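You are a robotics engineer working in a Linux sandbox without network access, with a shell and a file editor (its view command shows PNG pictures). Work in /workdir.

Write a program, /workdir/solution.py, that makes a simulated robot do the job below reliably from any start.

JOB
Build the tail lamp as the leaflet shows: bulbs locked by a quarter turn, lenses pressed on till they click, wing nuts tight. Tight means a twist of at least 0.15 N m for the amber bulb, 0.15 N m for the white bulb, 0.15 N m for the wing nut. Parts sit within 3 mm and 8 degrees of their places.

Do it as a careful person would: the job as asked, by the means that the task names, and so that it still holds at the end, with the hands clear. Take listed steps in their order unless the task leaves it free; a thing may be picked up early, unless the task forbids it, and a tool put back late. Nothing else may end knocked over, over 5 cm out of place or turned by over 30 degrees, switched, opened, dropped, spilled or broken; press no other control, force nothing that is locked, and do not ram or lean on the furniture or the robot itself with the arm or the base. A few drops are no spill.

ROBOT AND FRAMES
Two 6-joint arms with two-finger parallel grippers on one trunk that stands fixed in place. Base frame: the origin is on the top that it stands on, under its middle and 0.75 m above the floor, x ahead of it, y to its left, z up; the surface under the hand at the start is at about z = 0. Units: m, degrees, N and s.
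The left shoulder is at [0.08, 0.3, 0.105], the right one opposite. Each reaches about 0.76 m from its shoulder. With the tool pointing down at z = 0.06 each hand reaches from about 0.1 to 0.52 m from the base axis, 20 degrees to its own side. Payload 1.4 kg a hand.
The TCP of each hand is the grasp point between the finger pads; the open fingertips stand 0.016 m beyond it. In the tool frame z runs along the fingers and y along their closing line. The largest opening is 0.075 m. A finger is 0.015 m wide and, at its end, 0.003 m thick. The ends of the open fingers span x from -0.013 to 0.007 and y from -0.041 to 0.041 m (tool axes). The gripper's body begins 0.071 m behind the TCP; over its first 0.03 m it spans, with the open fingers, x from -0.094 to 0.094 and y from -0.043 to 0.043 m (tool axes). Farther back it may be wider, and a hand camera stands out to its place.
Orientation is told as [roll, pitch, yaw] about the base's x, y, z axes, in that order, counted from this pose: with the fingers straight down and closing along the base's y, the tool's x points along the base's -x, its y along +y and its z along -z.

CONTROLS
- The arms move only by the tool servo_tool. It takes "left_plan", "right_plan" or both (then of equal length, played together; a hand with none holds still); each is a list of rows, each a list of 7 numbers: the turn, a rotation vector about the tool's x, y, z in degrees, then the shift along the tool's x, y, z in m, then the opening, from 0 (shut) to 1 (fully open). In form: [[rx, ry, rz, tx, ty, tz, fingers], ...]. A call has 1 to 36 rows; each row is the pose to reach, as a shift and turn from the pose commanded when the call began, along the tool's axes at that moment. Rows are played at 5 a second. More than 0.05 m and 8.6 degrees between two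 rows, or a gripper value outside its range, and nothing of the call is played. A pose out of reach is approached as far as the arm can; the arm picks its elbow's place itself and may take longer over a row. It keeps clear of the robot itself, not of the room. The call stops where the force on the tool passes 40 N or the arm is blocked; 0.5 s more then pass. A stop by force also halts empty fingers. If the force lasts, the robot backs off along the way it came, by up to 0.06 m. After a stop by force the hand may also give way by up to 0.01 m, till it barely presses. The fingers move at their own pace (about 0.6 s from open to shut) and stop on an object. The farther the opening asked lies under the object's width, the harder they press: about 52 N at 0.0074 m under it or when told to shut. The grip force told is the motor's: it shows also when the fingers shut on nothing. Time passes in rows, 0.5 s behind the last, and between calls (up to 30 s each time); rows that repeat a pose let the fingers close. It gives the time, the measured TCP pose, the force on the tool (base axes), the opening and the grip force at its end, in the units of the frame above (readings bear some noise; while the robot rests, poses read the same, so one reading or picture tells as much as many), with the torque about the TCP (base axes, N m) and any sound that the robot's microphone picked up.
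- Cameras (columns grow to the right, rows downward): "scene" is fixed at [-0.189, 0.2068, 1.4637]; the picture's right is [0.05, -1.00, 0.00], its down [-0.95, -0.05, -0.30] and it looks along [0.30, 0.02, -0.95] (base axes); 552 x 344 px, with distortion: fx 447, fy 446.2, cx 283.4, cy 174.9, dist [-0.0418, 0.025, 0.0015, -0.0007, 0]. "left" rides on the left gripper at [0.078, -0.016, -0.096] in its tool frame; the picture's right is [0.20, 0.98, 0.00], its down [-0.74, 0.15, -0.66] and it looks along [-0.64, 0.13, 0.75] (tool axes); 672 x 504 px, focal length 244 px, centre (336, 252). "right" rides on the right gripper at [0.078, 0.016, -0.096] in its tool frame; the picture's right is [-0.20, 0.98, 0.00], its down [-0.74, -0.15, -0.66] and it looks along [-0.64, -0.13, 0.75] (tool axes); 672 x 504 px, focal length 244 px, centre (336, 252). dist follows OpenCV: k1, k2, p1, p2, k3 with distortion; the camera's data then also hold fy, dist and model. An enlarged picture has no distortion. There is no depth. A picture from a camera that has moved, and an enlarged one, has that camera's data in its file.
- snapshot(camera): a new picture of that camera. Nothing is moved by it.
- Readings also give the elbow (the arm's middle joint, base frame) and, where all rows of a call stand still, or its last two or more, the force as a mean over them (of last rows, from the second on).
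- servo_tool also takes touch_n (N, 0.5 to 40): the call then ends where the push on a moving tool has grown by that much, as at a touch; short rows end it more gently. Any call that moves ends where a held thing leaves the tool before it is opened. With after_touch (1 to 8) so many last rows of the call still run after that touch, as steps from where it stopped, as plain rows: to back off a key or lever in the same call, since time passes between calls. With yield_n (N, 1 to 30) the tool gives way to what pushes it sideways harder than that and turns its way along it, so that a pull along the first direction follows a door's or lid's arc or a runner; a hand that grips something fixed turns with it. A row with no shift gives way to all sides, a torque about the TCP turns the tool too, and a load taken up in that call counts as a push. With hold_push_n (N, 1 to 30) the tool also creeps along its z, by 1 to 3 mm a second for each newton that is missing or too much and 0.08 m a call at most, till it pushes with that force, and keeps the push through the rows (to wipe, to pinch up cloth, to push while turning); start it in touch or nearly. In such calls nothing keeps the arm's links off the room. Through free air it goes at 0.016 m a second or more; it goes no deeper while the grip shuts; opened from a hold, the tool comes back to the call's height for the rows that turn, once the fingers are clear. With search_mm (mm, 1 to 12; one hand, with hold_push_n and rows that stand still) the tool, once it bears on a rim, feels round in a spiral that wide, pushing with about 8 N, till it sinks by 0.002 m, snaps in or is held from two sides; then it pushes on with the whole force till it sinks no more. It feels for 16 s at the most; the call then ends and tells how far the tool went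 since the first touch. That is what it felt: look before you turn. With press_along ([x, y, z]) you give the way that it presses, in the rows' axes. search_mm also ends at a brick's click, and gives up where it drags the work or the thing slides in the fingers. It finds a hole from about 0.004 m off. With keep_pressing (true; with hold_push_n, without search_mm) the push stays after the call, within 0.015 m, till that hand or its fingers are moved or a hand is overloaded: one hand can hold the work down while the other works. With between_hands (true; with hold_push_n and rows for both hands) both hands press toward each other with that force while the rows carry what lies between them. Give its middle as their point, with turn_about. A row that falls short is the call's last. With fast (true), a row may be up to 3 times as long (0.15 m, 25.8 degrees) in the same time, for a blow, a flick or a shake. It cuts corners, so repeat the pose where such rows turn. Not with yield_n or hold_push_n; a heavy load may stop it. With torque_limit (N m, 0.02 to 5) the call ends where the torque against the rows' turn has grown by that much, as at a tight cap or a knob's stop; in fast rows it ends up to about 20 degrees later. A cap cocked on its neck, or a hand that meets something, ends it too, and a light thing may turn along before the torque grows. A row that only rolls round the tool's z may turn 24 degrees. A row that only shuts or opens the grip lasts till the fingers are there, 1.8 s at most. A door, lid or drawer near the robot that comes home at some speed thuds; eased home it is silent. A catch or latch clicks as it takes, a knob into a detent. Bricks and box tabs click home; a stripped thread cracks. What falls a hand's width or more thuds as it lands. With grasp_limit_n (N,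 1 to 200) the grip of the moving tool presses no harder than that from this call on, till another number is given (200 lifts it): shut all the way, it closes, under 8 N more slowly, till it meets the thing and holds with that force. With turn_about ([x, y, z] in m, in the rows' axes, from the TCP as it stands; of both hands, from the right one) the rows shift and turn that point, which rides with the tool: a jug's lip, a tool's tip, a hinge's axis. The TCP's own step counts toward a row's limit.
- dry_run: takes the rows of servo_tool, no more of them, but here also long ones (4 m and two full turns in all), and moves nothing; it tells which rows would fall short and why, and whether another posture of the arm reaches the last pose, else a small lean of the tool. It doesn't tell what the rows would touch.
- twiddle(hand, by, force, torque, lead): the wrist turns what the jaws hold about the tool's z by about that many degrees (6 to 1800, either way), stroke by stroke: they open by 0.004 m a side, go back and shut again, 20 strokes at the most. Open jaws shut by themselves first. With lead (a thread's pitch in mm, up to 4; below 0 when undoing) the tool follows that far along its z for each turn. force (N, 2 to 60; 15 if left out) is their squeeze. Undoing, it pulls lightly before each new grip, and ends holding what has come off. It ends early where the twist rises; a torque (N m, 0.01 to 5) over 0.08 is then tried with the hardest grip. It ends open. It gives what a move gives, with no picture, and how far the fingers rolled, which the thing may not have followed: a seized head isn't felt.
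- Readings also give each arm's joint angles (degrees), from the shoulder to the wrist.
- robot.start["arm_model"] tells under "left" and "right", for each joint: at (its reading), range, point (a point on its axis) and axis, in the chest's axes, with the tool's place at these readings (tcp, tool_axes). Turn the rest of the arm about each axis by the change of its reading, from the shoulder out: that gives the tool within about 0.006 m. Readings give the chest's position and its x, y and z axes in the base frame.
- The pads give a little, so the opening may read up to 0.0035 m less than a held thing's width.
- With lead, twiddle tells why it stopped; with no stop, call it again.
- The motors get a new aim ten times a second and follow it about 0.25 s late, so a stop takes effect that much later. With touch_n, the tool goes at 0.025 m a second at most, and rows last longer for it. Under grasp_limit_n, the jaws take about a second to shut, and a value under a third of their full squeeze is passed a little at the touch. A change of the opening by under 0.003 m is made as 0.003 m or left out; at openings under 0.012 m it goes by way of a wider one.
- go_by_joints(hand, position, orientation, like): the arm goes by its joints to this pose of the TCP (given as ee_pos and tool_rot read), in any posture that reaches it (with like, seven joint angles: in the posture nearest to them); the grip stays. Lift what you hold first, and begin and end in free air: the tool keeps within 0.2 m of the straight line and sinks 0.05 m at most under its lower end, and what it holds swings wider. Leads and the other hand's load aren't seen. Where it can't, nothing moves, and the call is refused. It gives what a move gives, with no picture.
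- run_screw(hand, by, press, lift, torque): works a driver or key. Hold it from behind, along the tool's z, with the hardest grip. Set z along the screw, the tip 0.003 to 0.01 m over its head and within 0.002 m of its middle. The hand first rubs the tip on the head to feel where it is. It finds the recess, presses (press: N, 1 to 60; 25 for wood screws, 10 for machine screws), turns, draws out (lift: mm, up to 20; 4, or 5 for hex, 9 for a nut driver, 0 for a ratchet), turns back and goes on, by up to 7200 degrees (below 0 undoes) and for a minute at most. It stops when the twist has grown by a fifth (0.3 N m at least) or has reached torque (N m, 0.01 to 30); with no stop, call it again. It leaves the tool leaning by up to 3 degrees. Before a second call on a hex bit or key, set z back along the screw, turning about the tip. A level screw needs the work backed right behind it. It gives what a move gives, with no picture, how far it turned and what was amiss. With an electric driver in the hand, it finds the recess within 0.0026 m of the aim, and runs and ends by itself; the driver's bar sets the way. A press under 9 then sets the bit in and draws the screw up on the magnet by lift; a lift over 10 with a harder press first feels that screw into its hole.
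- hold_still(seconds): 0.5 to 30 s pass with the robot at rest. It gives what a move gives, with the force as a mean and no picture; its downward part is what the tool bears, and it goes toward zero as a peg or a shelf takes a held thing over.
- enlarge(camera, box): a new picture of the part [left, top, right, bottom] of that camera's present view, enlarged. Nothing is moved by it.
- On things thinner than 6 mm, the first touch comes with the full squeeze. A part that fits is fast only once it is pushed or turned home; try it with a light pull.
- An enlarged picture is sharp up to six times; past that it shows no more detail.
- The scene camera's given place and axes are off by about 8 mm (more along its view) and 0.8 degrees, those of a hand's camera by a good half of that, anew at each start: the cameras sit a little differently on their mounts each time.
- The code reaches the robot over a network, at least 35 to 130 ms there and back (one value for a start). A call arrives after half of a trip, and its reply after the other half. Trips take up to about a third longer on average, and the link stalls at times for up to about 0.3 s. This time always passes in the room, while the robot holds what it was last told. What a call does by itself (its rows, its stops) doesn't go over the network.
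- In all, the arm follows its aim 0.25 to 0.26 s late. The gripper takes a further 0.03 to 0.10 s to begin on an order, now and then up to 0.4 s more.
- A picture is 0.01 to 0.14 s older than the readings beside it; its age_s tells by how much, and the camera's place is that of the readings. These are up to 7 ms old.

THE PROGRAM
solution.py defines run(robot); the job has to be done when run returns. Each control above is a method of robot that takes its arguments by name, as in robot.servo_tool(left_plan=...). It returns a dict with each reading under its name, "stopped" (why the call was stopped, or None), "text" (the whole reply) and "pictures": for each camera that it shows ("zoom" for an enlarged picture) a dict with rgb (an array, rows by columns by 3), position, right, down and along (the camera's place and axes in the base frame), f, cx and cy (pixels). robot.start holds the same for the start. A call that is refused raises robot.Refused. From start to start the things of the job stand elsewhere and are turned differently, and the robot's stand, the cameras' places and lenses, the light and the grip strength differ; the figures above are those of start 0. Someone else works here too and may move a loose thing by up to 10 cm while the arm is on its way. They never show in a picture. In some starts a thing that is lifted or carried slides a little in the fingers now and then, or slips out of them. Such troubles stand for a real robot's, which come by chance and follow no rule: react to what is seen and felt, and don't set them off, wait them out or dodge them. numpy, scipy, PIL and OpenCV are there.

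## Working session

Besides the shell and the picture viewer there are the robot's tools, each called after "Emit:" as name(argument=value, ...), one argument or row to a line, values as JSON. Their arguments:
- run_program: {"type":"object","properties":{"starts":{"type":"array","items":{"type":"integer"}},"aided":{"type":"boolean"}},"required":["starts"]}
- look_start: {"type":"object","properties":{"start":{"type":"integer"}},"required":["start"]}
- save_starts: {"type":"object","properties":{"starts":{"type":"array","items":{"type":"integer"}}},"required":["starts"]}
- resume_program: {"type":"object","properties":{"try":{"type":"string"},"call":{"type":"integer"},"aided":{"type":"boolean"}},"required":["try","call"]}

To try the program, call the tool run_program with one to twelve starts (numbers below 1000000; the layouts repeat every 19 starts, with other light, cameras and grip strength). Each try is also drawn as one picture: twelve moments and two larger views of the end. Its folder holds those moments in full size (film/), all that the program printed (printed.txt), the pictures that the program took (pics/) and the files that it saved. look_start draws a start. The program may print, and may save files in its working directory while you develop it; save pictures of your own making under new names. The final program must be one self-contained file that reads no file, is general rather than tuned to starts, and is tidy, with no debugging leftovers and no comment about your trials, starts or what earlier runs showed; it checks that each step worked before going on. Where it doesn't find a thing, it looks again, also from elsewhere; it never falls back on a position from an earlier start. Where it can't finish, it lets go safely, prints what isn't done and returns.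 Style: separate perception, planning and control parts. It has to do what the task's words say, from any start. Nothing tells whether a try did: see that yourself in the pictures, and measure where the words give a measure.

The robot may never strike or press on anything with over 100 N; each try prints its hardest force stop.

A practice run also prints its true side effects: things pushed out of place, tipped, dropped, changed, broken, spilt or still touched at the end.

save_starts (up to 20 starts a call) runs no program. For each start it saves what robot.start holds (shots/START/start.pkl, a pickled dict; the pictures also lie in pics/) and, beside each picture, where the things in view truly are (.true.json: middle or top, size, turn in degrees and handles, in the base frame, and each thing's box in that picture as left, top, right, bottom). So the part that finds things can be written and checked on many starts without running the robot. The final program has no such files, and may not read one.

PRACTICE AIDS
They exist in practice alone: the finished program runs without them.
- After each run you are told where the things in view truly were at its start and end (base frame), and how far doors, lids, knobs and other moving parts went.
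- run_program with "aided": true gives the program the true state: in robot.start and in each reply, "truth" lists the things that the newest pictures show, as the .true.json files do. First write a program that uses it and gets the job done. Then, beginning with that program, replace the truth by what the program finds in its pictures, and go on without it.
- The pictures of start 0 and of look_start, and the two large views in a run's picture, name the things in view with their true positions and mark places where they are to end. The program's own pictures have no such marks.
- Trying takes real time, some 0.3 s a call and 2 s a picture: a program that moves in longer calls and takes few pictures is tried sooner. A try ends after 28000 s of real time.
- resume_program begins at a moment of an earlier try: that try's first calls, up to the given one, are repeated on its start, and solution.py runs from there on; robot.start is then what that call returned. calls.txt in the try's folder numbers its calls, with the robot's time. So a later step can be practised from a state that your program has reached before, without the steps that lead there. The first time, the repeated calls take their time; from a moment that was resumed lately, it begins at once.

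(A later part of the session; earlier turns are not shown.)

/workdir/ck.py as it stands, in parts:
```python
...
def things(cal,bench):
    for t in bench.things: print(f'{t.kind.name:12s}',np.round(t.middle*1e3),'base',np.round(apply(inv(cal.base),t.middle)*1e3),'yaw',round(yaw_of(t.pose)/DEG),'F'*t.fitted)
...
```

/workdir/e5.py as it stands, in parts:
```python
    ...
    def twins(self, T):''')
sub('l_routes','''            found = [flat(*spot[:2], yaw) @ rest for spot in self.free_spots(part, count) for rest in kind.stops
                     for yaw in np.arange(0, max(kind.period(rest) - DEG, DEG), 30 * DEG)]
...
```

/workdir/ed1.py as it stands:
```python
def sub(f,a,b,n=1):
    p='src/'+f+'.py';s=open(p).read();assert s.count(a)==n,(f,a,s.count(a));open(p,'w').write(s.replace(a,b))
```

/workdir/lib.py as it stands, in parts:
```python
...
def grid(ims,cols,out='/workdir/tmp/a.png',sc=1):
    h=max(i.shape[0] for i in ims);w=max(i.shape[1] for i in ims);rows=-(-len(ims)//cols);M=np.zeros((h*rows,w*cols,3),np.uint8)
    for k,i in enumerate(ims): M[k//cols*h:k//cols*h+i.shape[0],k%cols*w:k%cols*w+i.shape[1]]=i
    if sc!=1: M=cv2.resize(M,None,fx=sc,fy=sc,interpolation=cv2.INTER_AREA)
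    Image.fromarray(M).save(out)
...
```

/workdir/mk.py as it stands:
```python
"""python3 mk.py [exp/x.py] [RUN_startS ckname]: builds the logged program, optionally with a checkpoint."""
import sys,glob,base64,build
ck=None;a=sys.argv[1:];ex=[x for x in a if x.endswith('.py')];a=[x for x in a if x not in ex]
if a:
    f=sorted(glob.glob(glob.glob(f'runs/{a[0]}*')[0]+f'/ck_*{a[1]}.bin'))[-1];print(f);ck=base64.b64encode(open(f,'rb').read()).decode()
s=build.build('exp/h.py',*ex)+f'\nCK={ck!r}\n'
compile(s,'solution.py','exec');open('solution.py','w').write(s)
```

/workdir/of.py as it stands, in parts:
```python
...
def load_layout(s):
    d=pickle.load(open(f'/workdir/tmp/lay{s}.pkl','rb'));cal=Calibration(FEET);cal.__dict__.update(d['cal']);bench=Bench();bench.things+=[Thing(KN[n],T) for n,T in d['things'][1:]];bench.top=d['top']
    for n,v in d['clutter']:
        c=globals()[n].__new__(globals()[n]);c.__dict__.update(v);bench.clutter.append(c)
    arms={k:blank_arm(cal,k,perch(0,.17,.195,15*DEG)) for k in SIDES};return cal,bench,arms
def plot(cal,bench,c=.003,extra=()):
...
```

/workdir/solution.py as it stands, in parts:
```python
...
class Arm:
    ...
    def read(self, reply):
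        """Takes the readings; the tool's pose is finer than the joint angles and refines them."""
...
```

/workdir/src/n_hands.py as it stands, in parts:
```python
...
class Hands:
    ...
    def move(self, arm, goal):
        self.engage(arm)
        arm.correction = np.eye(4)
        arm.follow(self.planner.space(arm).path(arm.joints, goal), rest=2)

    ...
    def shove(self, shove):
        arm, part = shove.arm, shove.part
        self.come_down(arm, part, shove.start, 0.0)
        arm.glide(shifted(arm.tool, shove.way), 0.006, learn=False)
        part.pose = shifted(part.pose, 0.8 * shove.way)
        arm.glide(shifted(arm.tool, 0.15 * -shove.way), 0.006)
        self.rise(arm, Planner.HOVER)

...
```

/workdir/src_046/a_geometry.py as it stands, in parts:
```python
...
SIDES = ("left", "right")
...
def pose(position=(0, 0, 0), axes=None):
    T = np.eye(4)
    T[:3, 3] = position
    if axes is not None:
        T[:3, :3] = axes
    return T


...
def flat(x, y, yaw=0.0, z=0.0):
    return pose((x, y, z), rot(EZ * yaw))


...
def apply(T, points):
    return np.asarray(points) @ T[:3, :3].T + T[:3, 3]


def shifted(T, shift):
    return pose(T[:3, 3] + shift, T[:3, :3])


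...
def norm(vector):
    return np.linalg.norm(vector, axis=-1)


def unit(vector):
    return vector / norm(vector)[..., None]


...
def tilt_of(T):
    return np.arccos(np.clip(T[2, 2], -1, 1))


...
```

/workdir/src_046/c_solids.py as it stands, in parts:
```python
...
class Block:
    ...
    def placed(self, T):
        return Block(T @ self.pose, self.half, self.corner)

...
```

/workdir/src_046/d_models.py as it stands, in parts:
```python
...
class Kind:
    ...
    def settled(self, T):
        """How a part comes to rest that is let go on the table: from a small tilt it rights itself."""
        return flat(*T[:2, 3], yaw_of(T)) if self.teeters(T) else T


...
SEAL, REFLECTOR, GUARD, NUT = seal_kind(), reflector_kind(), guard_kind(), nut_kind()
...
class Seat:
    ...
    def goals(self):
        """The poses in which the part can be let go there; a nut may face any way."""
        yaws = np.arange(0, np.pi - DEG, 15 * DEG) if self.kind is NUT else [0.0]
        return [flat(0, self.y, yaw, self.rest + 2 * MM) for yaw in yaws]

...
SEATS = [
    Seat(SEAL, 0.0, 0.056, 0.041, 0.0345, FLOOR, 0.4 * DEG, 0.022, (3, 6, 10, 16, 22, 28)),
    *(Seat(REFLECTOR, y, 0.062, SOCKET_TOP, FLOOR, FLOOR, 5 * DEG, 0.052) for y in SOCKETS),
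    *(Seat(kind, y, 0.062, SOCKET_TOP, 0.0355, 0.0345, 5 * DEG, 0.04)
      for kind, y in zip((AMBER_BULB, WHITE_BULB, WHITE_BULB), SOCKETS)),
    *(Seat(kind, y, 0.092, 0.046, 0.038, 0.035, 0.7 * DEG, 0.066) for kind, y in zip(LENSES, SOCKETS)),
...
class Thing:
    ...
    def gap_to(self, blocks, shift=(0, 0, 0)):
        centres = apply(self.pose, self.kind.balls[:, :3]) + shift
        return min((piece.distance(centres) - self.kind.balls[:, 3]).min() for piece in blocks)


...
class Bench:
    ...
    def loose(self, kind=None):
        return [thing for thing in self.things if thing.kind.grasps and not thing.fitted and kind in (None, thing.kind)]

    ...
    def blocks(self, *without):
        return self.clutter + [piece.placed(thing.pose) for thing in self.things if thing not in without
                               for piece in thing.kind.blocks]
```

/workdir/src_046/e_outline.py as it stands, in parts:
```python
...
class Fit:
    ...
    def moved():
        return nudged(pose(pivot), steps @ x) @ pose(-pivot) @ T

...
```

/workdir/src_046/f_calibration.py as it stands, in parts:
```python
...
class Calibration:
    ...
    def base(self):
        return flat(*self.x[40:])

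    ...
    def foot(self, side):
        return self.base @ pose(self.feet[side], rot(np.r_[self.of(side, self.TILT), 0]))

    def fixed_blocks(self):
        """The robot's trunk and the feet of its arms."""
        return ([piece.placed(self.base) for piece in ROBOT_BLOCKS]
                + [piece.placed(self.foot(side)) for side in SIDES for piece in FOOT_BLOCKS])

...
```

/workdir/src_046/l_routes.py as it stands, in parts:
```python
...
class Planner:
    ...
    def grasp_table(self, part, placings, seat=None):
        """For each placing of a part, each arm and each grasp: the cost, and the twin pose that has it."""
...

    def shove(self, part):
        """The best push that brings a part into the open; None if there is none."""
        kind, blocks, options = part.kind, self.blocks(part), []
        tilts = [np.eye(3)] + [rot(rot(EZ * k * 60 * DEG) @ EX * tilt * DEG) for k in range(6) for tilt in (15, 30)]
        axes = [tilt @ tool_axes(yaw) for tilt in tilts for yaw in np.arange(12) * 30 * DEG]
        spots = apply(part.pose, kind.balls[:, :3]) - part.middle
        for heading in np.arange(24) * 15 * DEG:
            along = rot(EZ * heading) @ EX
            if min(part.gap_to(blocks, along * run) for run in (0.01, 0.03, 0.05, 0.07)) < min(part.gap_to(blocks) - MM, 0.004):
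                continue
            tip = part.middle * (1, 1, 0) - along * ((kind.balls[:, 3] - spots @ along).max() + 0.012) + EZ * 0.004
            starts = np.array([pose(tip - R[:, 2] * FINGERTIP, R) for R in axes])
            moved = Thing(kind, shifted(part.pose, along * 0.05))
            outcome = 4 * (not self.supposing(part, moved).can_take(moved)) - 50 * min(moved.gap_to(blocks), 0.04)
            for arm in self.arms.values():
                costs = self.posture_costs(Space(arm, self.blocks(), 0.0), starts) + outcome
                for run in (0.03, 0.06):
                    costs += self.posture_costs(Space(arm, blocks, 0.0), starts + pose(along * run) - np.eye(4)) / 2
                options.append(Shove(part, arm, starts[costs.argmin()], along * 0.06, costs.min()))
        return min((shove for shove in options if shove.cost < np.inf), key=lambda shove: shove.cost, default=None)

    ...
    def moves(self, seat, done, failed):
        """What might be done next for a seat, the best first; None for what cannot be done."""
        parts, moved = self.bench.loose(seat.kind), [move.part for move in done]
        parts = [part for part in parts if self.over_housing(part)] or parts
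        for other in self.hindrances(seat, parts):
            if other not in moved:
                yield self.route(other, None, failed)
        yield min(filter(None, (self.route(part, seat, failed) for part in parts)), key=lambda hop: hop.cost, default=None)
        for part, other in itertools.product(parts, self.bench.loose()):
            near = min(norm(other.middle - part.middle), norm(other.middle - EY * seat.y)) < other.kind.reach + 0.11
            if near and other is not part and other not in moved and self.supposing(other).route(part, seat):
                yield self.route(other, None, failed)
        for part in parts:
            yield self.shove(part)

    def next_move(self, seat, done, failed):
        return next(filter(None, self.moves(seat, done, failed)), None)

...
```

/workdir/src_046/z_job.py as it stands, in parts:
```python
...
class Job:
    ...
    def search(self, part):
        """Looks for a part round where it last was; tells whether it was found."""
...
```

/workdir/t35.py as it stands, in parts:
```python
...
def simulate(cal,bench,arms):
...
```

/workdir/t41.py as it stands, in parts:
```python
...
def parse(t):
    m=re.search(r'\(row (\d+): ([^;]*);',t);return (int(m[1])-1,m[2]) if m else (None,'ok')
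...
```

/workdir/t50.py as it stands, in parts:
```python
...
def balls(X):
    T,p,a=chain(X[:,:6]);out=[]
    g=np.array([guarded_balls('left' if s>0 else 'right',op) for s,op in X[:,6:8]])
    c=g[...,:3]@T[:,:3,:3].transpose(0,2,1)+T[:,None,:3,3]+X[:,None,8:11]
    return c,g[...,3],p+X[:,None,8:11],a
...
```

View /workdir/tmp/a.png

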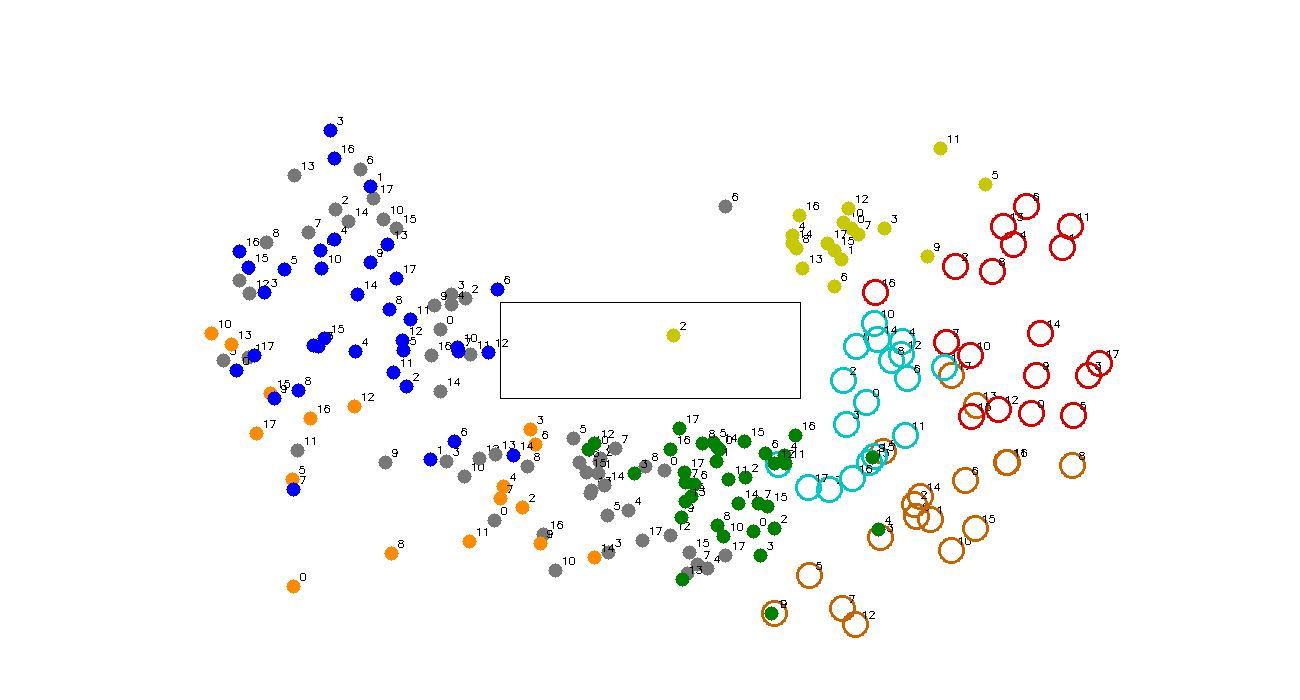

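```bash
cd /workdir && cat > t72.py <<'E'
"""random layouts for the router: python3 t72.py from to"""
from t35 import *
LAY=[load_layout(s) for s in ALL];POOL={}
for cal,bench,arms in LAY:
    for t in bench.loose(): POOL.setdefault(t.kind,[]).append(t.pose)
def make(seed):
    r=np.random.default_rng(seed);cal,bench,arms=load_layout(ALL[r.integers(len(ALL))] if r.random()>.1 else 6)
    parts=[t for t in bench.loose() if t.kind is not SEAL];bench.things=[t for t in bench.things if t not in parts]
    feet=np.array([cal.foot(s)[:3,3] for s in SIDES])
    for p in sorted(parts,key=lambda p:-p.kind.reach):
        k=p.kind
        for _ in range(500):
            T=POOL[k][r.integers(len(POOL[k]))];m=apply(T,k.middle)
            if 'bulb' in k.name and tilt_of(T)<.5:
                if any(norm(o.middle-m)<.02 for o in bench.loose()): continue
                p.pose=T;break
            yaw=r.normal(0,.15) if k is GUARD else r.uniform(0,6.28)
            p.pose=shifted(pose(m)@flat(0,0,yaw)@pose(-m)@T,np.r_[r.normal(0,.025,2),0])
            d=norm((feet-p.middle)[:,:2]).min()
            if .12<d<.52 and norm((p.middle-cal.base[:3,3])[:2])>.095 and p.gap_to(bench.blocks()+cal.fixed_blocks())>.004 and p.gap_to([o for t in bench.loose() for o in [b.placed(t.pose) for b in t.kind.blocks]])>.012: break
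        bench.things.append(p)
    return cal,bench,arms
if __name__=='__main__':
  for s in range(int(sys.argv[1]),int(sys.argv[2])):
    t=time.time();out,bad=simulate(*make(s))
    print(s,round(time.time()-t),'|'.join(out));[print('      ',b) for b in bad];sys.stdout.flush()
E
export OMP_NUM_THREADS=1 OPENBLAS_NUM_THREADS=1; (NS=1 timeout 1700 python3 t72.py 0 50 > tmp/r1.txt 2>&1 &) ; NS=1 timeout 1700 python3 t72.py 50 100 > tmp/r2.txt 2>&1; sleep 60; cat tmp/r1.txt tmp/r2.txt | grep -c '^[0-9]'
```

```text
Still running in the background as job /tmp/bash_jobs.1000/dab048f47773 (pid 15127).
```

```bash
cd /workdir; cat tmp/r1.txt tmp/r2.txt | grep -c '^[0-9]'; cat tmp/r1.txt tmp/r2.txt | grep -B1 '^  ' | cut -c1-260; ps aux | grep t72 | head -3
```

```text
100
26 32 l1|l0|l0|l1|l0|l0|l11|l1|r1 l0|l0|l1|l15_ l9 l0|lSHOVE(62) lSHOVE(73) lSHOVE(62) lSHOVE(73) lSHOVE(62) lSHOVE(73) lSHOVE(62) lSHOVE(73)
       ('loop', 'wing nut')
agent    15315  0.0  0.0   4320  2640 ?        S    21:03   0:00 grep t72
```

```bash
cd /workdir && cat tmp/r1.txt tmp/r2.txt | grep -c SHOVE; cat tmp/r1.txt tmp/r2.txt | grep -o 'SHOVE' | wc -l; cat tmp/r1.txt tmp/r2.txt | grep 'SHOVE([0-9]*) .SHOVE' | cut -c1-230; cat > t73.py <<'E'
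from t72 import *
cal,bench,arms=make(26);pl=Planner(bench,cal,arms)
for seat in SEATS[:12]:
    done=[]
    while True:
        m=pl.next_move(seat,done,[]);done.append(m);part=m.part
        if isinstance(m,Shove): part.pose=shifted(part.pose,m.way*.8);continue
        if m.final: break
        part.pose=part.kind.settled(m.target)
    part.pose=flat(0,seat.y,0,seat.home);part.fitted=True
part=bench.loose(NUT)[0];print(part.middle,cal.base[:2,3]);ims=[plot(cal,bench,.002)]
for k in range(3):
    print(np.isfinite(pl.grasp_table(part,[part.pose])[0]).sum(),np.isfinite(pl.grasp_table(part,SEATS[12].goals(),SEATS[12])[0]).sum((0,2)))
    m=pl.shove(part);print(m.way,m.cost);part.pose=shifted(part.pose,m.way*.8)
grid(ims,1)
E
python3 t73.py
```

```text
18
25
26 32 l1|l0|l0|l1|l0|l0|l11|l1|r1 l0|l0|l1|l15_ l9 l0|lSHOVE(62) lSHOVE(73) lSHOVE(62) lSHOVE(73) lSHOVE(62) lSHOVE(73) lSHOVE(62) lSHOVE(73)
[-0.12  0.01  0.01] [-0.32 -0.28]
0 [32  9]
[0.   0.06 0.  ] 2.566926594654127
0 [32  9]
[-0.   -0.06  0.  ] 2.515332714138946
0 [32  9]
[0.   0.06 0.  ] 2.566926594654127
```

View /workdir/tmp/a.png

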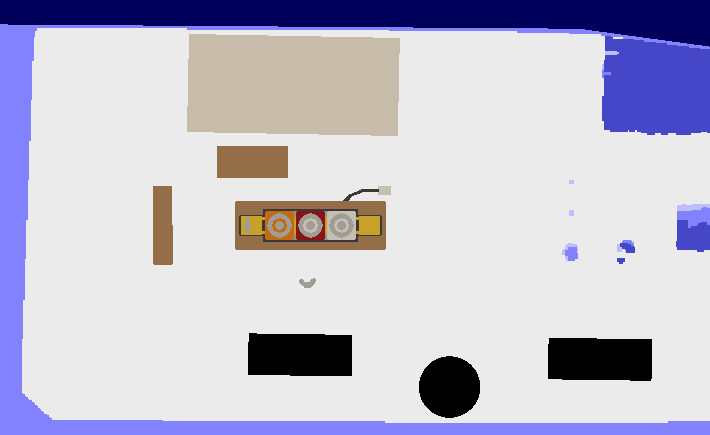

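```bash
cd /workdir && cat > e10.py <<'E'
from ed1 import sub
sub('l_routes','''    def shove(self, part):
        """The best push that brings a part into the open; None if there is none."""''','''    def shove(self, part, done=()):
        """The best push that brings a part into the open and undoes no earlier one; None if there is none."""''')
sub('l_routes','''        spots = apply(part.pose, kind.balls[:, :3]) - part.middle
        for heading''','''        spots = apply(part.pose, kind.balls[:, :3]) - part.middle
        earlier = [unit(move.way) for move in done if isinstance(move, Shove) and move.part.kind is kind]
        for heading''')
sub('l_routes','''- 50 * min(moved.gap_to(blocks), 0.04)
''','''- 50 * min(moved.gap_to(blocks), 0.04)
            outcome += 3 * sum(max(0, -along @ way) for way in earlier)
''')
sub('l_routes','yield self.shove(part)','yield self.shove(part, done)')
E
python3 e10.py; NS=1 python3 t72.py 26 27; for d in runs/0{31,32,33,34,35,36,37,38,39,40,47}_start*; do [ -f $d/out.txt ] && grep -H -B400 'left the tool' $d/out.txt | awk -v d=$d '/>> perform/{p=$0} /<< .*left the tool/{print d, substr(p,index(p,">> perform"),60), "|", substr($0,index($0,"<<"),60)}'; done | cut -c1-200; grep -h "heard" runs/0{3[1-9],40,47}_start*/out.txt | grep -o 'heard.*' | sort | uniq -c | sort -rn | head
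```

```text
26 22 l1|l0|l0|l1|l0|l0|l11|l1|r1 l0|l0|l1|l15_ l9 l0|lSHOVE(62) lSHOVE(75) lSHOVE(22) l14(13)_ r8 l0
runs/036_start52 >> perform HOP white bulb[ 54 295  27] left g1 final=True co | << servo_tool stopped in row 14 (right hand): the held thing
runs/036_start52 >> perform HOP wing nut[-189  -23    7] right g14 final=Fals | << servo_tool stopped in row 7 (right hand): the held thing 
runs/036_start52 >> perform HOP wing nut[-124   24    7] left g9 final=False  | << servo_tool stopped in row 2 (left hand): the held thing l
runs/036_start52 >> perform HOP wing nut[-185  -24    7] left g11 final=False | << servo_tool stopped in row 3 (left hand): the held thing l
runs/036_start53 >> perform HOP wing nut[-136  -70    7] right g9 final=False | << servo_tool stopped in row 3 (right hand): the held thing 
runs/036_start63 >> perform HOP wing nut[-115   93    7] right g11 final=Fals | << servo_tool stopped in row 4 (right hand): the held thing 
runs/039_start51 >> perform HOP guard[  82 -151   32] right g1 final=True cos | << servo_tool stopped in row 7 (right hand): the held thing 
runs/040_start67 >> perform HOP wing nut[-199   79    7] left g9 final=False  | << servo_tool stopped in row 5 (left hand): the held thing l
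runs/040_start68 >> perform HOP guard[ 202 -291   32] right g3 final=False co | << servo_tool stopped in row 6 (right hand): the held thing 
     90 heard: snap
      1 heard: thud
```

```bash
cd /workdir && for x in 036_start52 039_start51 040_start68; do echo == $x; n=$(grep -n 'left the tool' runs/$x/out.txt | head -1 | cut -d: -f1); sed -n "$((n-6)),$((n+12))p" runs/$x/out.txt | grep -v ' fit ' | cut -c1-210; done; grep -l thud runs/0*/out.txt; grep -c . /dev/null; python3 - <<'E'
import glob,re
# slides in the fingers: far fits that were accepted
n=0
for f in sorted(glob.glob('runs/04[07]_start*/out.txt')):
    L=[l.split(None,5) for l in open(f) if ' fit ' in l]
    for a,b in zip(L,L[1:]):
        try:
            if a[0]==b[0] and a[3]==b[3] and a[3] not in('housing','wing_nut'):
                sa,sb=float(a[5].split()[0]),float(b[5].split()[0]);v=[float(x) for x in re.search(r'\[(.*)\]',b[5])[1].split()]
                if sb>sa+.15 and sb>.45 and (abs(v[0])+abs(v[1])>0): print(f[5:16],a[0],a[3],sa,sb,v);n+=1
        except Exception as e: pass
print(n)
E
```

```text
== 036_start52
 385  596.3   ST close_on r tcp [ 3.2 -8.2 75.7] w 24.6 slack [ 1.  -1.5  0.6  0.6  2.6  0.8] F [3.7 4.2 1.1] T [-0.01  0.05  0.  ]
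 390  608.1    stroke white bulb[ 0  0 58] white bulb y0.0 2.356 -> (right False)
 396  620.5    settle [-149.1   92.6   10.4    1.1   -2.2   75.2] -> False
 397  622.3    close_on right white bulb[ 0  0 58] . 30 -> None
 397  622.3   ST close_on r tcp [ 3.6 -7.7 75. ] w 24.4 slack [ 1.1  0.9  0.3 -0.5  2.6  1. ] F [1.1 0.  4.7] T [0.03 0.05 0.04]
 398  627.2    << servo_tool stopped in row 14 (right hand): the held thing left the tool; the commanded pose is now the measured one
 401  631.3    stroke white bulb[ 0  0 58] white bulb y0.0 2.356 -> (right False)
 407  641.2    settle [-147.1   95.4   10.3    1.    -2.2   75.2] -> True
 408  643.1    close_on right white bulb[ 0  0 58] . 30 -> None
 408  643.1   ST close_on r tcp [ 1.  -1.9 74.1] w 24.6 slack [-0.3 -0.2  0.2  0.   0.2 -0.3] F [0.2 0.9 0. ] T [-0.06  0.   -0.02]
 409  644.3    << servo_tool stopped in row 3 (right hand): the torque grew by the amount asked; the commanded pose is now the measured one
 411  647.8    resists right white bulb[ 0  0 58] -> True
 411  647.8   ST resists r tcp [ 0.8 -1.8 74.1] w 24.8 slack [-0.2  0.2 -1.  -1.4 -1.5  5.6] F [-2.5 -3.4 -3.8] T [0.   0.06 0.47]
 414  652.0    stroke white bulb[ 0  0 58] white bulb y0.0 2.356 -> (right True)
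 416  652.0    inspect right white bulb[ 0  0 58] 0.0015 -> [   0.4    2.4 -166.5   -0.1    0.7   34.9]
== 039_start51
 585  851.7    settle [  15.7  167.3   -1.7   79.1 -150.3   72.1] -> True
 585  851.7    come_down right guard[  82 -151   32] [  15.6  167.3   -1.6   79.4 -150.9   72.1] 0.075 -> None
 585  851.7   ST come_down r tcp [  78.9 -150.    72.5] w 75.0 slack [ 0.3 -0.1  0.2 -0.3  0.   0.3] F [2.2 0.  1.1] T [ 0.02 -0.01  0.06]
 586  853.2    close_on right guard[  82 -151   32] . 45 -> None
 586  853.2   ST close_on r tcp [  78.9 -150.    72.5] w 65.3 slack [ 0.3 -0.1  0.2 -0.3  0.1  0.3] F [ 2.5 -1.2  1.7] T [0.08 0.09 0.03]
 587  856.1    << servo_tool stopped in row 7 (right hand): the held thing left the tool; the commanded pose is now the measured one
 587  856.1   !! perform stopped in row 7 (right hand): the held thing left the tool; the commanded pose is now the measured one
 587  856.1 >> recover guard y0.0
 593  862.9    back_off right -> guard[  82 -151   67]
 593  862.9   ST back_off r tcp [  78.7 -150.6  139.5] w 75.0 slack [ 0.   1.1 -1.3  0.9 -0.   0. ] F [-7.  -0.4 -3.2] T [-0.04 -0.06  0.01]
 593  862.9 >> search guard[  82 -151   32]
 597  867.0    look_for guard (. .) . -> guard[  84 -149   32]
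 597  867.0    search -> True
 597  867.0    next_move -> HOP guard[  84 -149   32] right g0 final=True cost 3.1 to [ 0.  0.  0.  0.  0. 34.] q [ 4. 28. 82. 70.  0. 14.]
 597  867.0 >> examine HOP guard[  84 -149   32] right g0 final=True cost 3.1 to [ 0.  0.  0.  0.  0. 34.] q [ 4. 28. 82. 70.  0. 14.]
== 040_start68
 703  986.1    settle [  16.8  159.2   -3.   198.  -287.7   67.1] -> False
 703  986.1    come_down right guard[ 202 -289   32] [  16.7  159.2   -2.9  198.4 -289.8   67.1] 0.056 -> None
 703  986.1   ST come_down r tcp [ 198.  -287.7   66. ] w 56.3 slack [ 0.3 -0.2  0.2 -0.  -0.1  0.3] F [2.2 0.1 0.9] T [0.04 0.02 0.01]
 704  988.1    close_on right guard[ 202 -289   32] . 45 -> None
 704  988.1   ST close_on r tcp [ 197.9 -287.5   65.9] w 31.7 slack [ 0.2 -0.2  0.2  0.  -0.   0.2] F [3.  0.8 1.1] T [0.03 0.11 0.01]
 706  994.0    << servo_tool stopped in row 6 (right hand): the held thing left the tool; the commanded pose is now the measured one
 706  994.0   !! put_down stopped in row 6 (right hand): the held thing left the tool; the commanded pose is now the measured one
 706  994.0   !! perform stopped in row 6 (right hand): the held thing left the tool; the commanded pose is now the measured one
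 706  994.0 >> recover guard y0.0
 712 1001.5    back_off right -> guard[ 168 -285  207]
 712 1001.5   ST back_off r tcp [ 154.8 -288.7  278.1] w 56.3 slack [-0.1  1.3 -1.4  1.3  0.   0. ] F [-8.1 -0.7 -7.7] T [ 0.06 -0.11  0.03]
 712 1001.5 >> search guard[ 168 -285   30]
 716 1006.5    look_for guard (. .) . -> guard[ 188 -291   32]
 716 1006.5    search -> True
 716 1006.5    next_move -> HOP guard[ 188 -291   32] right g4 final=False cost 10.0 to [   0.    0.    0. -183.   20.    0.] q [ 15.  19. 103.  21. -15.  19.]
 716 1006.5 >> examine HOP guard[ 188 -291   32] right g4 final=False cost 10.0 to [   0.    0.    0. -183.   20.    0.] q [ 15.  19. 103.  21. -15.  19.]
runs/031_start39/out.txt
0
040_start60 262 amber_bulb 0.69 0.86 [1.96, 2.73, -0.18, 0.7, -0.15, 0.48]
040_start60 332 white_bulb 0.66 0.82 [3.31, 4.06, -0.08, -0.06, 0.17, -1.25]
040_start61 253 amber_bulb 0.71 0.93 [1.35, 4.79, -0.11, 0.84, -0.11, 0.22]
040_start64 342 white_bulb 0.55 0.82 [2.88, 3.47, -0.01, 0.44, -0.57, 0.05]
040_start67 293 amber_bulb 0.61 0.77 [-3.29, 3.1, 0.15, 0.48, 0.33, -0.97]
040_start67 370 white_bulb 0.68 0.84 [-1.98, 3.49, 0.28, 0.76, 0.34, -0.11]
040_start68 251 amber_bulb 0.68 0.86 [3.26, -0.57, 2.65, 0.14, 2.65, 0.54]
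040_start68 271 amber_bulb 0.72 0.88 [1.78, 3.9, -0.21, 1.08, 0.1, 0.12]
040_start68 523 amber_lens 0.45 0.77 [2.91, -0.2, -0.27, -0.17, -0.01, -4.64]
040_start68 585 red_lens 0.12 0.56 [3.92, -0.2, -0.14, -0.13, 0.45, -6.6]
040_start68 616 red_lens 0.63 0.83 [-1.18, 0.26, -0.34, 0.52, 0.88, 1.3]
040_start68 620 red_lens 0.46 0.92 [-0.48, 0.17, -0.43, 0.55, 0.1, 1.15]
040_start69 382 white_bulb 0.55 0.76 [2.6, 3.35, -0.17, 0.88, -0.94, 0.05]
047_start70 443 white_bulb 0.65 0.84 [-2.15, 4.64, 0.04, 0.38, 0.11, 0.19]
047_start70 537 red_lens 0.3 0.59 [0.34, 0.17, -0.11, 0.03, 0.34, -1.12]
047_start72 455 white_bulb 0.52 0.72 [2.67, 2.43, -0.05, 0.8, -0.87, -0.91]
047_start73 419 white_bulb 0.65 0.81 [-1.98, 4.24, 0.13, 1.16, 0.33, -0.35]
047_start74 396 white_bulb 0.66 0.88 [4.08, 2.49, -0.08, 0.63, -0.19, 0.58]
047_start77 335 white_bulb 0.63 0.79 [2.14, 4.06, 0.13, 0.4, -0.32, -0.0]
047_start77 500 amber_lens 0.36 0.73 [0.16, -2.29, 0.05, 0.52, -0.06, -5.68]
047_start78 269 amber_bulb 0.25 0.51 [-0.01, -0.06, 0.02, 0.07, 0.02, -2.14]
047_start78 424 white_bulb 0.66 0.84 [3.18, 2.48, 0.31, 0.44, -0.72, -0.85]
047_start79 323 white_bulb 0.66 0.82 [1.59, 3.68, 0.17, 0.24, -0.32, 0.51]
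047_start80 249 amber_bulb 0.72 0.88 [2.68, 3.31, -0.29, 0.95, -0.4, -0.8]
047_start80 495 red_lens 0.28 0.74 [-3.42, 0.18, 0.12, -0.32, -0.22, -3.91]
25
```

```bash
cd /workdir && python3 mk.py && python3 -c "import ast;ast.parse(open('solution.py').read())"
```

```text
(no output)
```

Emit:
run_program(
  starts=[75,81,82,83,84,85,86,87,88,90],
)

```text
start 75: the simulator could not run this start; take another

start 81: the program ran to its end; ended at 1930 s after 1225 calls; force stops 0; side effects: none; picture: runs/048_start81/film.png
truly, at the start (base frame, m): lens seal middle [0.454, 0.209, 0.014], turned -91.0 degrees; reflector middle [0.165, 0.123, 0.007], turned 87.0 degrees; reflector middle [0.321, 0.507, 0.007], turned 5.0 degrees; reflector middle [0.242, 0.158, 0.007], turned 99.0 degrees; wire guard middle [0.499, -0.256, 0.032], turned -96.0 degrees; amber bulb middle [0.201, 0.439, 0.011], turned 83.0 degrees; white bulb middle [0.331, 0.327, 0.011], turned -69.0 degrees; white bulb middle [0.412, 0.445, 0.011], turned -20.0 degrees; amber lens middle [0.106, -0.08, 0.026], turned 150.0 degrees; red lens middle [0.267, -0.345, 0.026], turned -17.0 degrees; white lens middle [0.335, -0.126, 0.026], turned -98.0 degrees; wing nut middle [0.238, 0.017, 0.007], turned 139.0 degrees; wing nut middle [0.184, 0.039, 0.007], turned -133.0 degrees; slider block middle [0.42, -0.445, 0.009], turned -90.0 degrees; slider block middle [0.36, -0.445, 0.009], turned -90.0 degrees; cross pin middle [0.281, -0.445, 0.015], turned -90.0 degrees
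truly, at the end (base frame, m): wire guard middle [0.329, 0.081, 0.064], turned 90.0 degrees; amber lens middle [0.33, 0.142, 0.061], turned -90.0 degrees; red lens middle [0.33, 0.08, 0.061], turned 0.0 degrees; white lens middle [0.33, 0.018, 0.061], turned 0.0 degrees; wing nut middle [0.33, -0.046, 0.044], turned 66.0 degrees; rubber boot middle [0.28, -0.55, 0.025], turned -90.0 degrees; cross pin middle [0.281, -0.445, 0.015], turned -90.0 degrees; slider block middle [0.36, -0.445, 0.009], turned -90.0 degrees; boot band middle [0.4, -0.545, 0.005], turned -90.0 degrees; slider block middle [0.42, -0.445, 0.009], turned -90.0 degrees
BUILT

start 82: the program ran to its end; ended at 2037 s after 1241 calls; force stops 0; side effects: none; picture: runs/048_start82/film.png
truly, at the start (base frame, m): lens seal middle [0.279, 0.154, 0.014], turned -44.0 degrees; reflector middle [0.171, -0.069, 0.007], turned 170.0 degrees; reflector middle [0.205, 0.304, 0.007], turned 47.0 degrees; reflector middle [0.437, 0.021, 0.007], turned 30.0 degrees; wire guard middle [0.457, -0.113, 0.032], turned 133.0 degrees; amber bulb middle [0.136, -0.013, 0.011], turned -55.0 degrees; white bulb middle [0.081, 0.046, 0.011], turned -99.0 degrees; white bulb middle [0.218, 0.122, 0.011], turned 6.0 degrees; amber lens middle [0.414, -0.343, 0.026], turned 131.0 degrees; red lens middle [0.653, -0.192, 0.026], turned 149.0 degrees; white lens middle [0.445, -0.23, 0.026], turned -165.0 degrees; wing nut middle [0.219, -0.154, 0.007], turned -22.0 degrees; wing nut middle [0.291, -0.182, 0.007], turned -167.0 degrees; tail lamp leaflet middle [0.488, 0.177, 0.133], turned -45.0 degrees; slider block middle [0.675, -0.378, 0.009], turned -45.0 degrees; slider block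 middle [0.718, -0.336, 0.009], turned -45.0 degrees
truly, at the end (base frame, m): lens seal middle [0.283, -0.028, 0.034], turned 135.0 degrees; reflector middle [0.327, -0.072, 0.039], turned 1.0 degrees; reflector middle [0.283, -0.028, 0.039], turned 30.0 degrees; wire guard middle [0.282, -0.029, 0.064], turned 135.0 degrees; white bulb middle [0.283, -0.028, 0.057], turned 120.0 degrees; amber lens middle [0.239, 0.016, 0.061], turned -135.0 degrees; red lens middle [0.283, -0.028, 0.061], turned -135.0 degrees; white lens middle [0.327, -0.072, 0.061], turned 135.0 degrees; wing nut middle [0.194, 0.061, 0.044], turned -67.0 degrees; wing nut middle [0.372, -0.117, 0.044], turned 93.0 degrees
BUILT

start 83: the program ran to its end; ended at 1811 s after 1146 calls; force stops 0; side effects: none; picture: runs/048_start83/film.png
truly, at the start (base frame, m): lens seal middle [0.455, 0.195, 0.014], turned -90.0 degrees; reflector middle [0.116, 0.034, 0.007], turned 160.0 degrees; reflector middle [0.447, 0.422, 0.007], turned 177.0 degrees; reflector middle [0.231, 0.116, 0.007], turned -135.0 degrees; wire guard middle [0.445, -0.126, 0.032], turned -96.0 degrees; amber bulb middle [0.182, 0.231, 0.011], turned 108.0 degrees; white bulb middle [0.189, 0.436, 0.011], turned -171.0 degrees; white bulb middle [0.329, 0.272, 0.011], turned -81.0 degrees; amber lens middle [0.075, -0.112, 0.026], turned 111.0 degrees; red lens middle [0.339, -0.215, 0.026], turned -20.0 degrees; white lens middle [0.193, -0.099, 0.026], turned -58.0 degrees; wing nut middle [0.198, 0.045, 0.007], turned 175.0 degrees; wing nut middle [0.178, -0.028, 0.007], turned 22.0 degrees; slider block middle [0.42, -0.445, 0.009], turned -90.0 degrees; slider block middle [0.36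, -0.445, 0.009], turned -90.0 degrees; cross pin middle [0.281, -0.445, 0.015], turned -90.0 degrees
truly, at the end (base frame, m): wire guard middle [0.329, 0.08, 0.064], turned 90.0 degrees; amber lens middle [0.33, 0.142, 0.061], turned 90.0 degrees; red lens middle [0.33, 0.08, 0.061], turned 90.0 degrees; white lens middle [0.33, 0.018, 0.061], turned -90.0 degrees; wing nut middle [0.33, -0.046, 0.044], turned 58.0 degrees; rubber boot middle [0.28, -0.55, 0.025], turned -90.0 degrees; cross pin middle [0.281, -0.445, 0.015], turned -90.0 degrees; slider block middle [0.36, -0.445, 0.009], turned -90.0 degrees; boot band middle [0.4, -0.545, 0.005], turned -90.0 degrees; slider block middle [0.42, -0.445, 0.009], turned -90.0 degrees
BUILT

start 84: the program ran to its end; ended at 2034 s after 1232 calls; force stops 0; side effects: none; picture: runs/048_start84/film.png
truly, at the start (base frame, m): lens seal middle [0.455, 0.095, 0.014], turned -90.0 degrees; reflector middle [0.436, 0.363, 0.007], turned 153.0 degrees; reflector middle [0.214, 0.102, 0.007], turned -19.0 degrees; reflector middle [0.216, -0.015, 0.007], turned 85.0 degrees; wire guard middle [0.43, -0.166, 0.032], turned -86.0 degrees; amber bulb middle [0.125, 0.237, 0.011], turned 166.0 degrees; white bulb middle [0.288, 0.33, 0.011], turned 77.0 degrees; white bulb middle [0.37, 0.239, 0.011], turned 92.0 degrees; amber lens middle [0.213, -0.44, 0.026], turned 136.0 degrees; red lens middle [0.407, -0.361, 0.026], turned -158.0 degrees; white lens middle [0.319, -0.26, 0.026], turned -32.0 degrees; wing nut middle [0.157, -0.087, 0.007], turned -161.0 degrees; wing nut middle [0.238, -0.072, 0.007], turned 19.0 degrees; slider block middle [0.42, -0.545, 0.009], turned -90.0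 degrees; slider block middle [0.36, -0.545, 0.009], turned -90.0 degrees; cross pin middle [0.281, -0.545, 0.015], turned -90.0 degrees
truly, at the end (base frame, m): wire guard middle [0.329, -0.02, 0.064], turned -90.0 degrees; amber lens middle [0.33, 0.042, 0.061], turned -90.0 degrees; red lens middle [0.33, -0.02, 0.061], turned -90.0 degrees; white lens middle [0.33, -0.082, 0.061], turned 90.0 degrees; wing nut middle [0.33, 0.106, 0.044], turned 83.0 degrees; wing nut middle [0.33, -0.146, 0.044], turned -84.0 degrees; cross pin middle [0.281, -0.545, 0.015], turned -90.0 degrees; rubber boot middle [0.28, -0.65, 0.025], turned -90.0 degrees; slider block middle [0.36, -0.545, 0.009], turned -90.0 degrees; slider block middle [0.42, -0.545, 0.009], turned -90.0 degrees; boot band middle [0.4, -0.645, 0.005], turned -90.0 degrees; pressure plate middle [0.265, 0.845, 0.01], turned -90.0 degrees
BUILT

start 85: the program ran to its end; ended at 1062 s after 670 calls; force stops 1, the hardest at 61 N; side effects: none; picture: runs/048_start85/film.png
truly, at the start (base frame, m): lens seal middle [0.455, 0.395, 0.014], turned -90.0 degrees; reflector middle [0.399, 0.69, 0.007], turned 41.0 degrees; reflector middle [0.376, 0.495, 0.007], turned -3.0 degrees; reflector middle [0.217, 0.545, 0.007], turned 52.0 degrees; wire guard middle [0.423, 0.004, 0.032], turned 86.0 degrees; amber bulb middle [0.137, 0.389, 0.011], turned -91.0 degrees; white bulb middle [0.28, 0.656, 0.011], turned 135.0 degrees; white bulb middle [0.417, 0.558, 0.011], turned 177.0 degrees; amber lens middle [0.066, 0.157, 0.026], turned -98.0 degrees; red lens middle [0.306, -0.107, 0.026], turned -66.0 degrees; wing nut middle [0.223, 0.058, 0.007], turned -34.0 degrees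; slider block middle [0.42, -0.245, 0.009], turned -90.0 degrees; boot band middle [0.4, -0.345, 0.005], turned -90.0 degrees; slider block middle [0.36, -0.245, 0.009], turned -90.0 degrees; rubber boot middle [0.28, -0.35, 0.025], turned -90.0 degrees; cross pin middle [0.281, -0.245, 0.015], turned -90.0 degrees
truly, at the end (base frame, m): lens seal middle [0.33, 0.28, 0.034], turned -90.0 degrees; reflector middle [0.33, 0.218, 0.039], turned -49.0 degrees; reflector middle [0.33, 0.28, 0.039], turned -33.0 degrees; reflector middle [0.33, 0.342, 0.039], turned 37.0 degrees; wire guard middle [0.423, 0.004, 0.032], turned 86.0 degrees; amber bulb middle [0.33, 0.342, 0.057], turned 90.0 degrees; white bulb middle [0.33, 0.28, 0.057], turned 151.0 degrees; white bulb middle [0.33, 0.218, 0.057], turned 45.0 degrees; amber lens middle [-0.013, 0.115, 0.026], turned -102.0 degrees; red lens middle [0.306, -0.107, 0.026], turned -66.0 degrees; white lens middle [0.216, 0.152, 0.026], turned -3.0 degrees; rubber boot middle [0.28, -0.35, 0.025], turned -90.0 degrees; striped drive cup middle [0.37, -0.695, 0.04], turned -90.0 degrees; boot band middle [0.4, -0.345, 0.005], turned -90.0 degrees; cross pin middle [0.281, -0.245, 0.015], turned -90.0 degrees; stub bearing middle [0.275, -0.79, 0.006], turned -90.0 degrees
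STOPPED no way was found to bring the amber lens to its place 6

start 86: the program ran to its end; ended at 2016 s after 1260 calls; force stops 0; side effects: none; picture: runs/048_start86/film.png
truly, at the start (base frame, m): lens seal middle [0.455, -0.005, 0.014], turned -90.0 degrees; reflector middle [0.11, -0.025, 0.007], turned 73.0 degrees; reflector middle [0.462, 0.148, 0.007], turned 5.0 degrees; reflector middle [0.205, 0.067, 0.007], turned -129.0 degrees; wire guard middle [0.457, -0.313, 0.032], turned 99.0 degrees; amber bulb middle [0.348, 0.321, 0.011], turned 102.0 degrees; white bulb middle [0.334, 0.073, 0.011], turned -90.0 degrees; white bulb middle [0.413, 0.21, 0.011], turned -93.0 degrees; amber lens middle [0.13, -0.421, 0.026], turned -135.0 degrees; red lens middle [0.324, -0.44, 0.026], turned -126.0 degrees; white lens middle [0.357, -0.344, 0.026], turned -74.0 degrees; wing nut middle [0.231, -0.058, 0.007], turned 161.0 degrees; tail lamp leaflet middle [0.613, -0.058, 0.133], turned -89.0 degrees; slider block middle [0.42, -0.645, 0.009], turned -90.0 degrees; slider block middle [0.36, -0.645, 0.009], turned -90.0 degrees; cross pin middle [0.281, -0.645, 0.015], turned -90.0 degrees
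truly, at the end (base frame, m): lens seal middle [0.329, -0.12, 0.034], turned -90.0 degrees; wire guard middle [0.33, -0.119, 0.064], turned 90.0 degrees; amber lens middle [0.33, -0.058, 0.061], turned -180.0 degrees; red lens middle [0.33, -0.12, 0.061], turned 0.0 degrees; white lens middle [0.33, -0.182, 0.061], turned 0.0 degrees; wing nut middle [0.33, 0.006, 0.044], turned -133.0 degrees; wing nut middle [0.33, -0.246, 0.044], turned 65.0 degrees; cross pin middle [0.281, -0.645, 0.015], turned -90.0 degrees; slider block middle [0.36, -0.645, 0.009], turned -90.0 degrees; pressure plate middle [0.265, 0.745, 0.01], turned -90.0 degrees; rubber boot middle [0.28, -0.75, 0.025], turned -90.0 degrees; slider block middle [0.42, -0.645, 0.009], turned -90.0 degrees; boot band middle [0.4, -0.745, 0.005], turned -90.0 degrees
BUILT

start 87: the program ran to its end; ended at 2008 s after 1232 calls; force stops 0; side effects: none; picture: runs/048_start87/film.png
truly, at the start (base frame, m): lens seal middle [0.455, 0.195, 0.014], turned -90.0 degrees; reflector middle [0.326, 0.26, 0.007], turned 97.0 degrees; reflector middle [0.229, 0.433, 0.007], turned 13.0 degrees; reflector middle [0.187, 0.14, 0.007], turned 63.0 degrees; wire guard middle [0.531, -0.208, 0.032], turned 168.0 degrees; amber bulb middle [0.138, 0.261, 0.011], turned 140.0 degrees; white bulb middle [0.307, 0.337, 0.011], turned -162.0 degrees; white bulb middle [0.36, 0.32, 0.011], turned -103.0 degrees; amber lens middle [0.22, -0.274, 0.026], turned -137.0 degrees; red lens middle [0.454, -0.337, 0.026], turned 20.0 degrees; white lens middle [0.245, -0.175, 0.026], turned -14.0 degrees; wing nut middle [0.201, 0.002, 0.007], turned -16.0 degrees; wing nut middle [0.218,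 -0.055, 0.007], turned -157.0 degrees; slider block middle [0.42, -0.445, 0.009], turned -90.0 degrees; slider block middle [0.36, -0.445, 0.009], turned -90.0 degrees; cross pin middle [0.281, -0.445, 0.015], turned -90.0 degrees
truly, at the end (base frame, m): wire guard middle [0.329, 0.08, 0.064], turned -90.0 degrees; amber lens middle [0.33, 0.142, 0.061], turned 90.0 degrees; red lens middle [0.33, 0.08, 0.061], turned 90.0 degrees; white lens middle [0.33, 0.018, 0.061], turned 0.0 degrees; wing nut middle [0.33, -0.046, 0.044], turned 38.0 degrees; rubber boot middle [0.28, -0.55, 0.025], turned -90.0 degrees; cross pin middle [0.281, -0.445, 0.015], turned -90.0 degrees; slider block middle [0.36, -0.445, 0.009], turned -90.0 degrees; boot band middle [0.4, -0.545, 0.005], turned -90.0 degrees; slider block middle [0.42, -0.445, 0.009], turned -90.0 degrees
BUILT

start 88: the program ran to its end; ended at 1947 s after 1235 calls; force stops 0; side effects: none; picture: runs/048_start88/film.png
truly, at the start (base frame, m): lens seal middle [0.455, 0.195, 0.014], turned -90.0 degrees; reflector middle [0.221, 0.251, 0.007], turned 155.0 degrees; reflector middle [0.387, 0.481, 0.007], turned 69.0 degrees; reflector middle [0.145, 0.06, 0.007], turned -150.0 degrees; wire guard middle [0.471, -0.115, 0.032], turned -89.0 degrees; amber bulb middle [0.274, 0.375, 0.027], turned -90.0 degrees; white bulb middle [0.329, 0.242, 0.011], turned -41.0 degrees; white bulb middle [0.341, 0.328, 0.011], turned 106.0 degrees; amber lens middle [0.057, -0.126, 0.026], turned -135.0 degrees; red lens middle [0.272, -0.268, 0.026], turned -14.0 degrees; white lens middle [0.327, -0.17, 0.026], turned -91.0 degrees; wing nut middle [0.236, 0.136, 0.007], turned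 109.0 degrees; wing nut middle [0.217, -0.044, 0.007], turned 168.0 degrees; slider block middle [0.42, -0.445, 0.009], turned -90.0 degrees; slider block middle [0.36, -0.445, 0.009], turned -90.0 degrees; cross pin middle [0.281, -0.445, 0.015], turned -90.0 degrees
truly, at the end (base frame, m): wire guard middle [0.33, 0.08, 0.064], turned 90.0 degrees; amber lens middle [0.33, 0.142, 0.061], turned -90.0 degrees; red lens middle [0.33, 0.08, 0.061], turned 90.0 degrees; white lens middle [0.33, 0.018, 0.061], turned 0.0 degrees; wing nut middle [0.33, -0.046, 0.044], turned 55.0 degrees; rubber boot middle [0.28, -0.55, 0.025], turned -90.0 degrees; cross pin middle [0.281, -0.445, 0.015], turned -90.0 degrees; slider block middle [0.36, -0.445, 0.009], turned -90.0 degrees; boot band middle [0.4, -0.545, 0.005], turned -90.0 degrees; slider block middle [0.42, -0.445, 0.009], turned -90.0 degrees; striped drive cup middle [0.37, -0.895, 0.04], turned -90.0 degrees
BUILT

start 90: the program ran to its end; ended at 1889 s after 1176 calls; force stops 0; side effects: none; picture: runs/048_start90/film.png
truly, at the start (base frame, m): lens seal middle [0.455, 0.095, 0.014], turned -90.0 degrees; reflector middle [0.194, 0.026, 0.007], turned -50.0 degrees; reflector middle [0.289, 0.192, 0.007], turned 96.0 degrees; reflector middle [0.46, 0.285, 0.007], turned -150.0 degrees; wire guard middle [0.436, -0.162, 0.032], turned -81.0 degrees; amber bulb middle [0.122, 0.036, 0.011], turned -65.0 degrees; white bulb middle [0.225, 0.117, 0.011], turned -138.0 degrees; white bulb middle [0.386, 0.275, 0.027], turned -90.0 degrees; amber lens middle [0.186, -0.291, 0.026], turned -136.0 degrees; red lens middle [0.35, -0.409, 0.026], turned -77.0 degrees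; white lens middle [0.342, -0.247, 0.026], turned 85.0 degrees; wing nut middle [0.177, -0.109, 0.007], turned -136.0 degrees; wing nut middle [0.233, -0.088, 0.007], turned 167.0 degrees; slider block middle [0.42, -0.545, 0.009], turned -90.0 degrees; slider block middle [0.36, -0.545, 0.009], turned -90.0 degrees; cross pin middle [0.281, -0.545, 0.015], turned -90.0 degrees
truly, at the end (base frame, m): lens seal middle [0.329, -0.019, 0.034], turned -90.0 degrees; wire guard middle [0.33, -0.019, 0.064], turned -90.0 degrees; amber lens middle [0.33, 0.042, 0.061], turned -90.0 degrees; red lens middle [0.33, -0.02, 0.061], turned 0.0 degrees; white lens middle [0.33, -0.082, 0.061], turned -180.0 degrees; wing nut middle [0.33, -0.146, 0.044], turned -84.0 degrees; cross pin middle [0.281, -0.545, 0.015], turned -90.0 degrees; rubber boot middle [0.28, -0.65, 0.025], turned -90.0 degrees; slider block middle [0.36, -0.545, 0.009], turned -90.0 degrees; slider block middle [0.42, -0.545, 0.009], turned -90.0 degrees; boot band middle [0.4, -0.645, 0.005], turned -90.0 degrees; pressure plate middle [0.265, 0.845, 0.01], turned -90.0 degrees
BUILT
```

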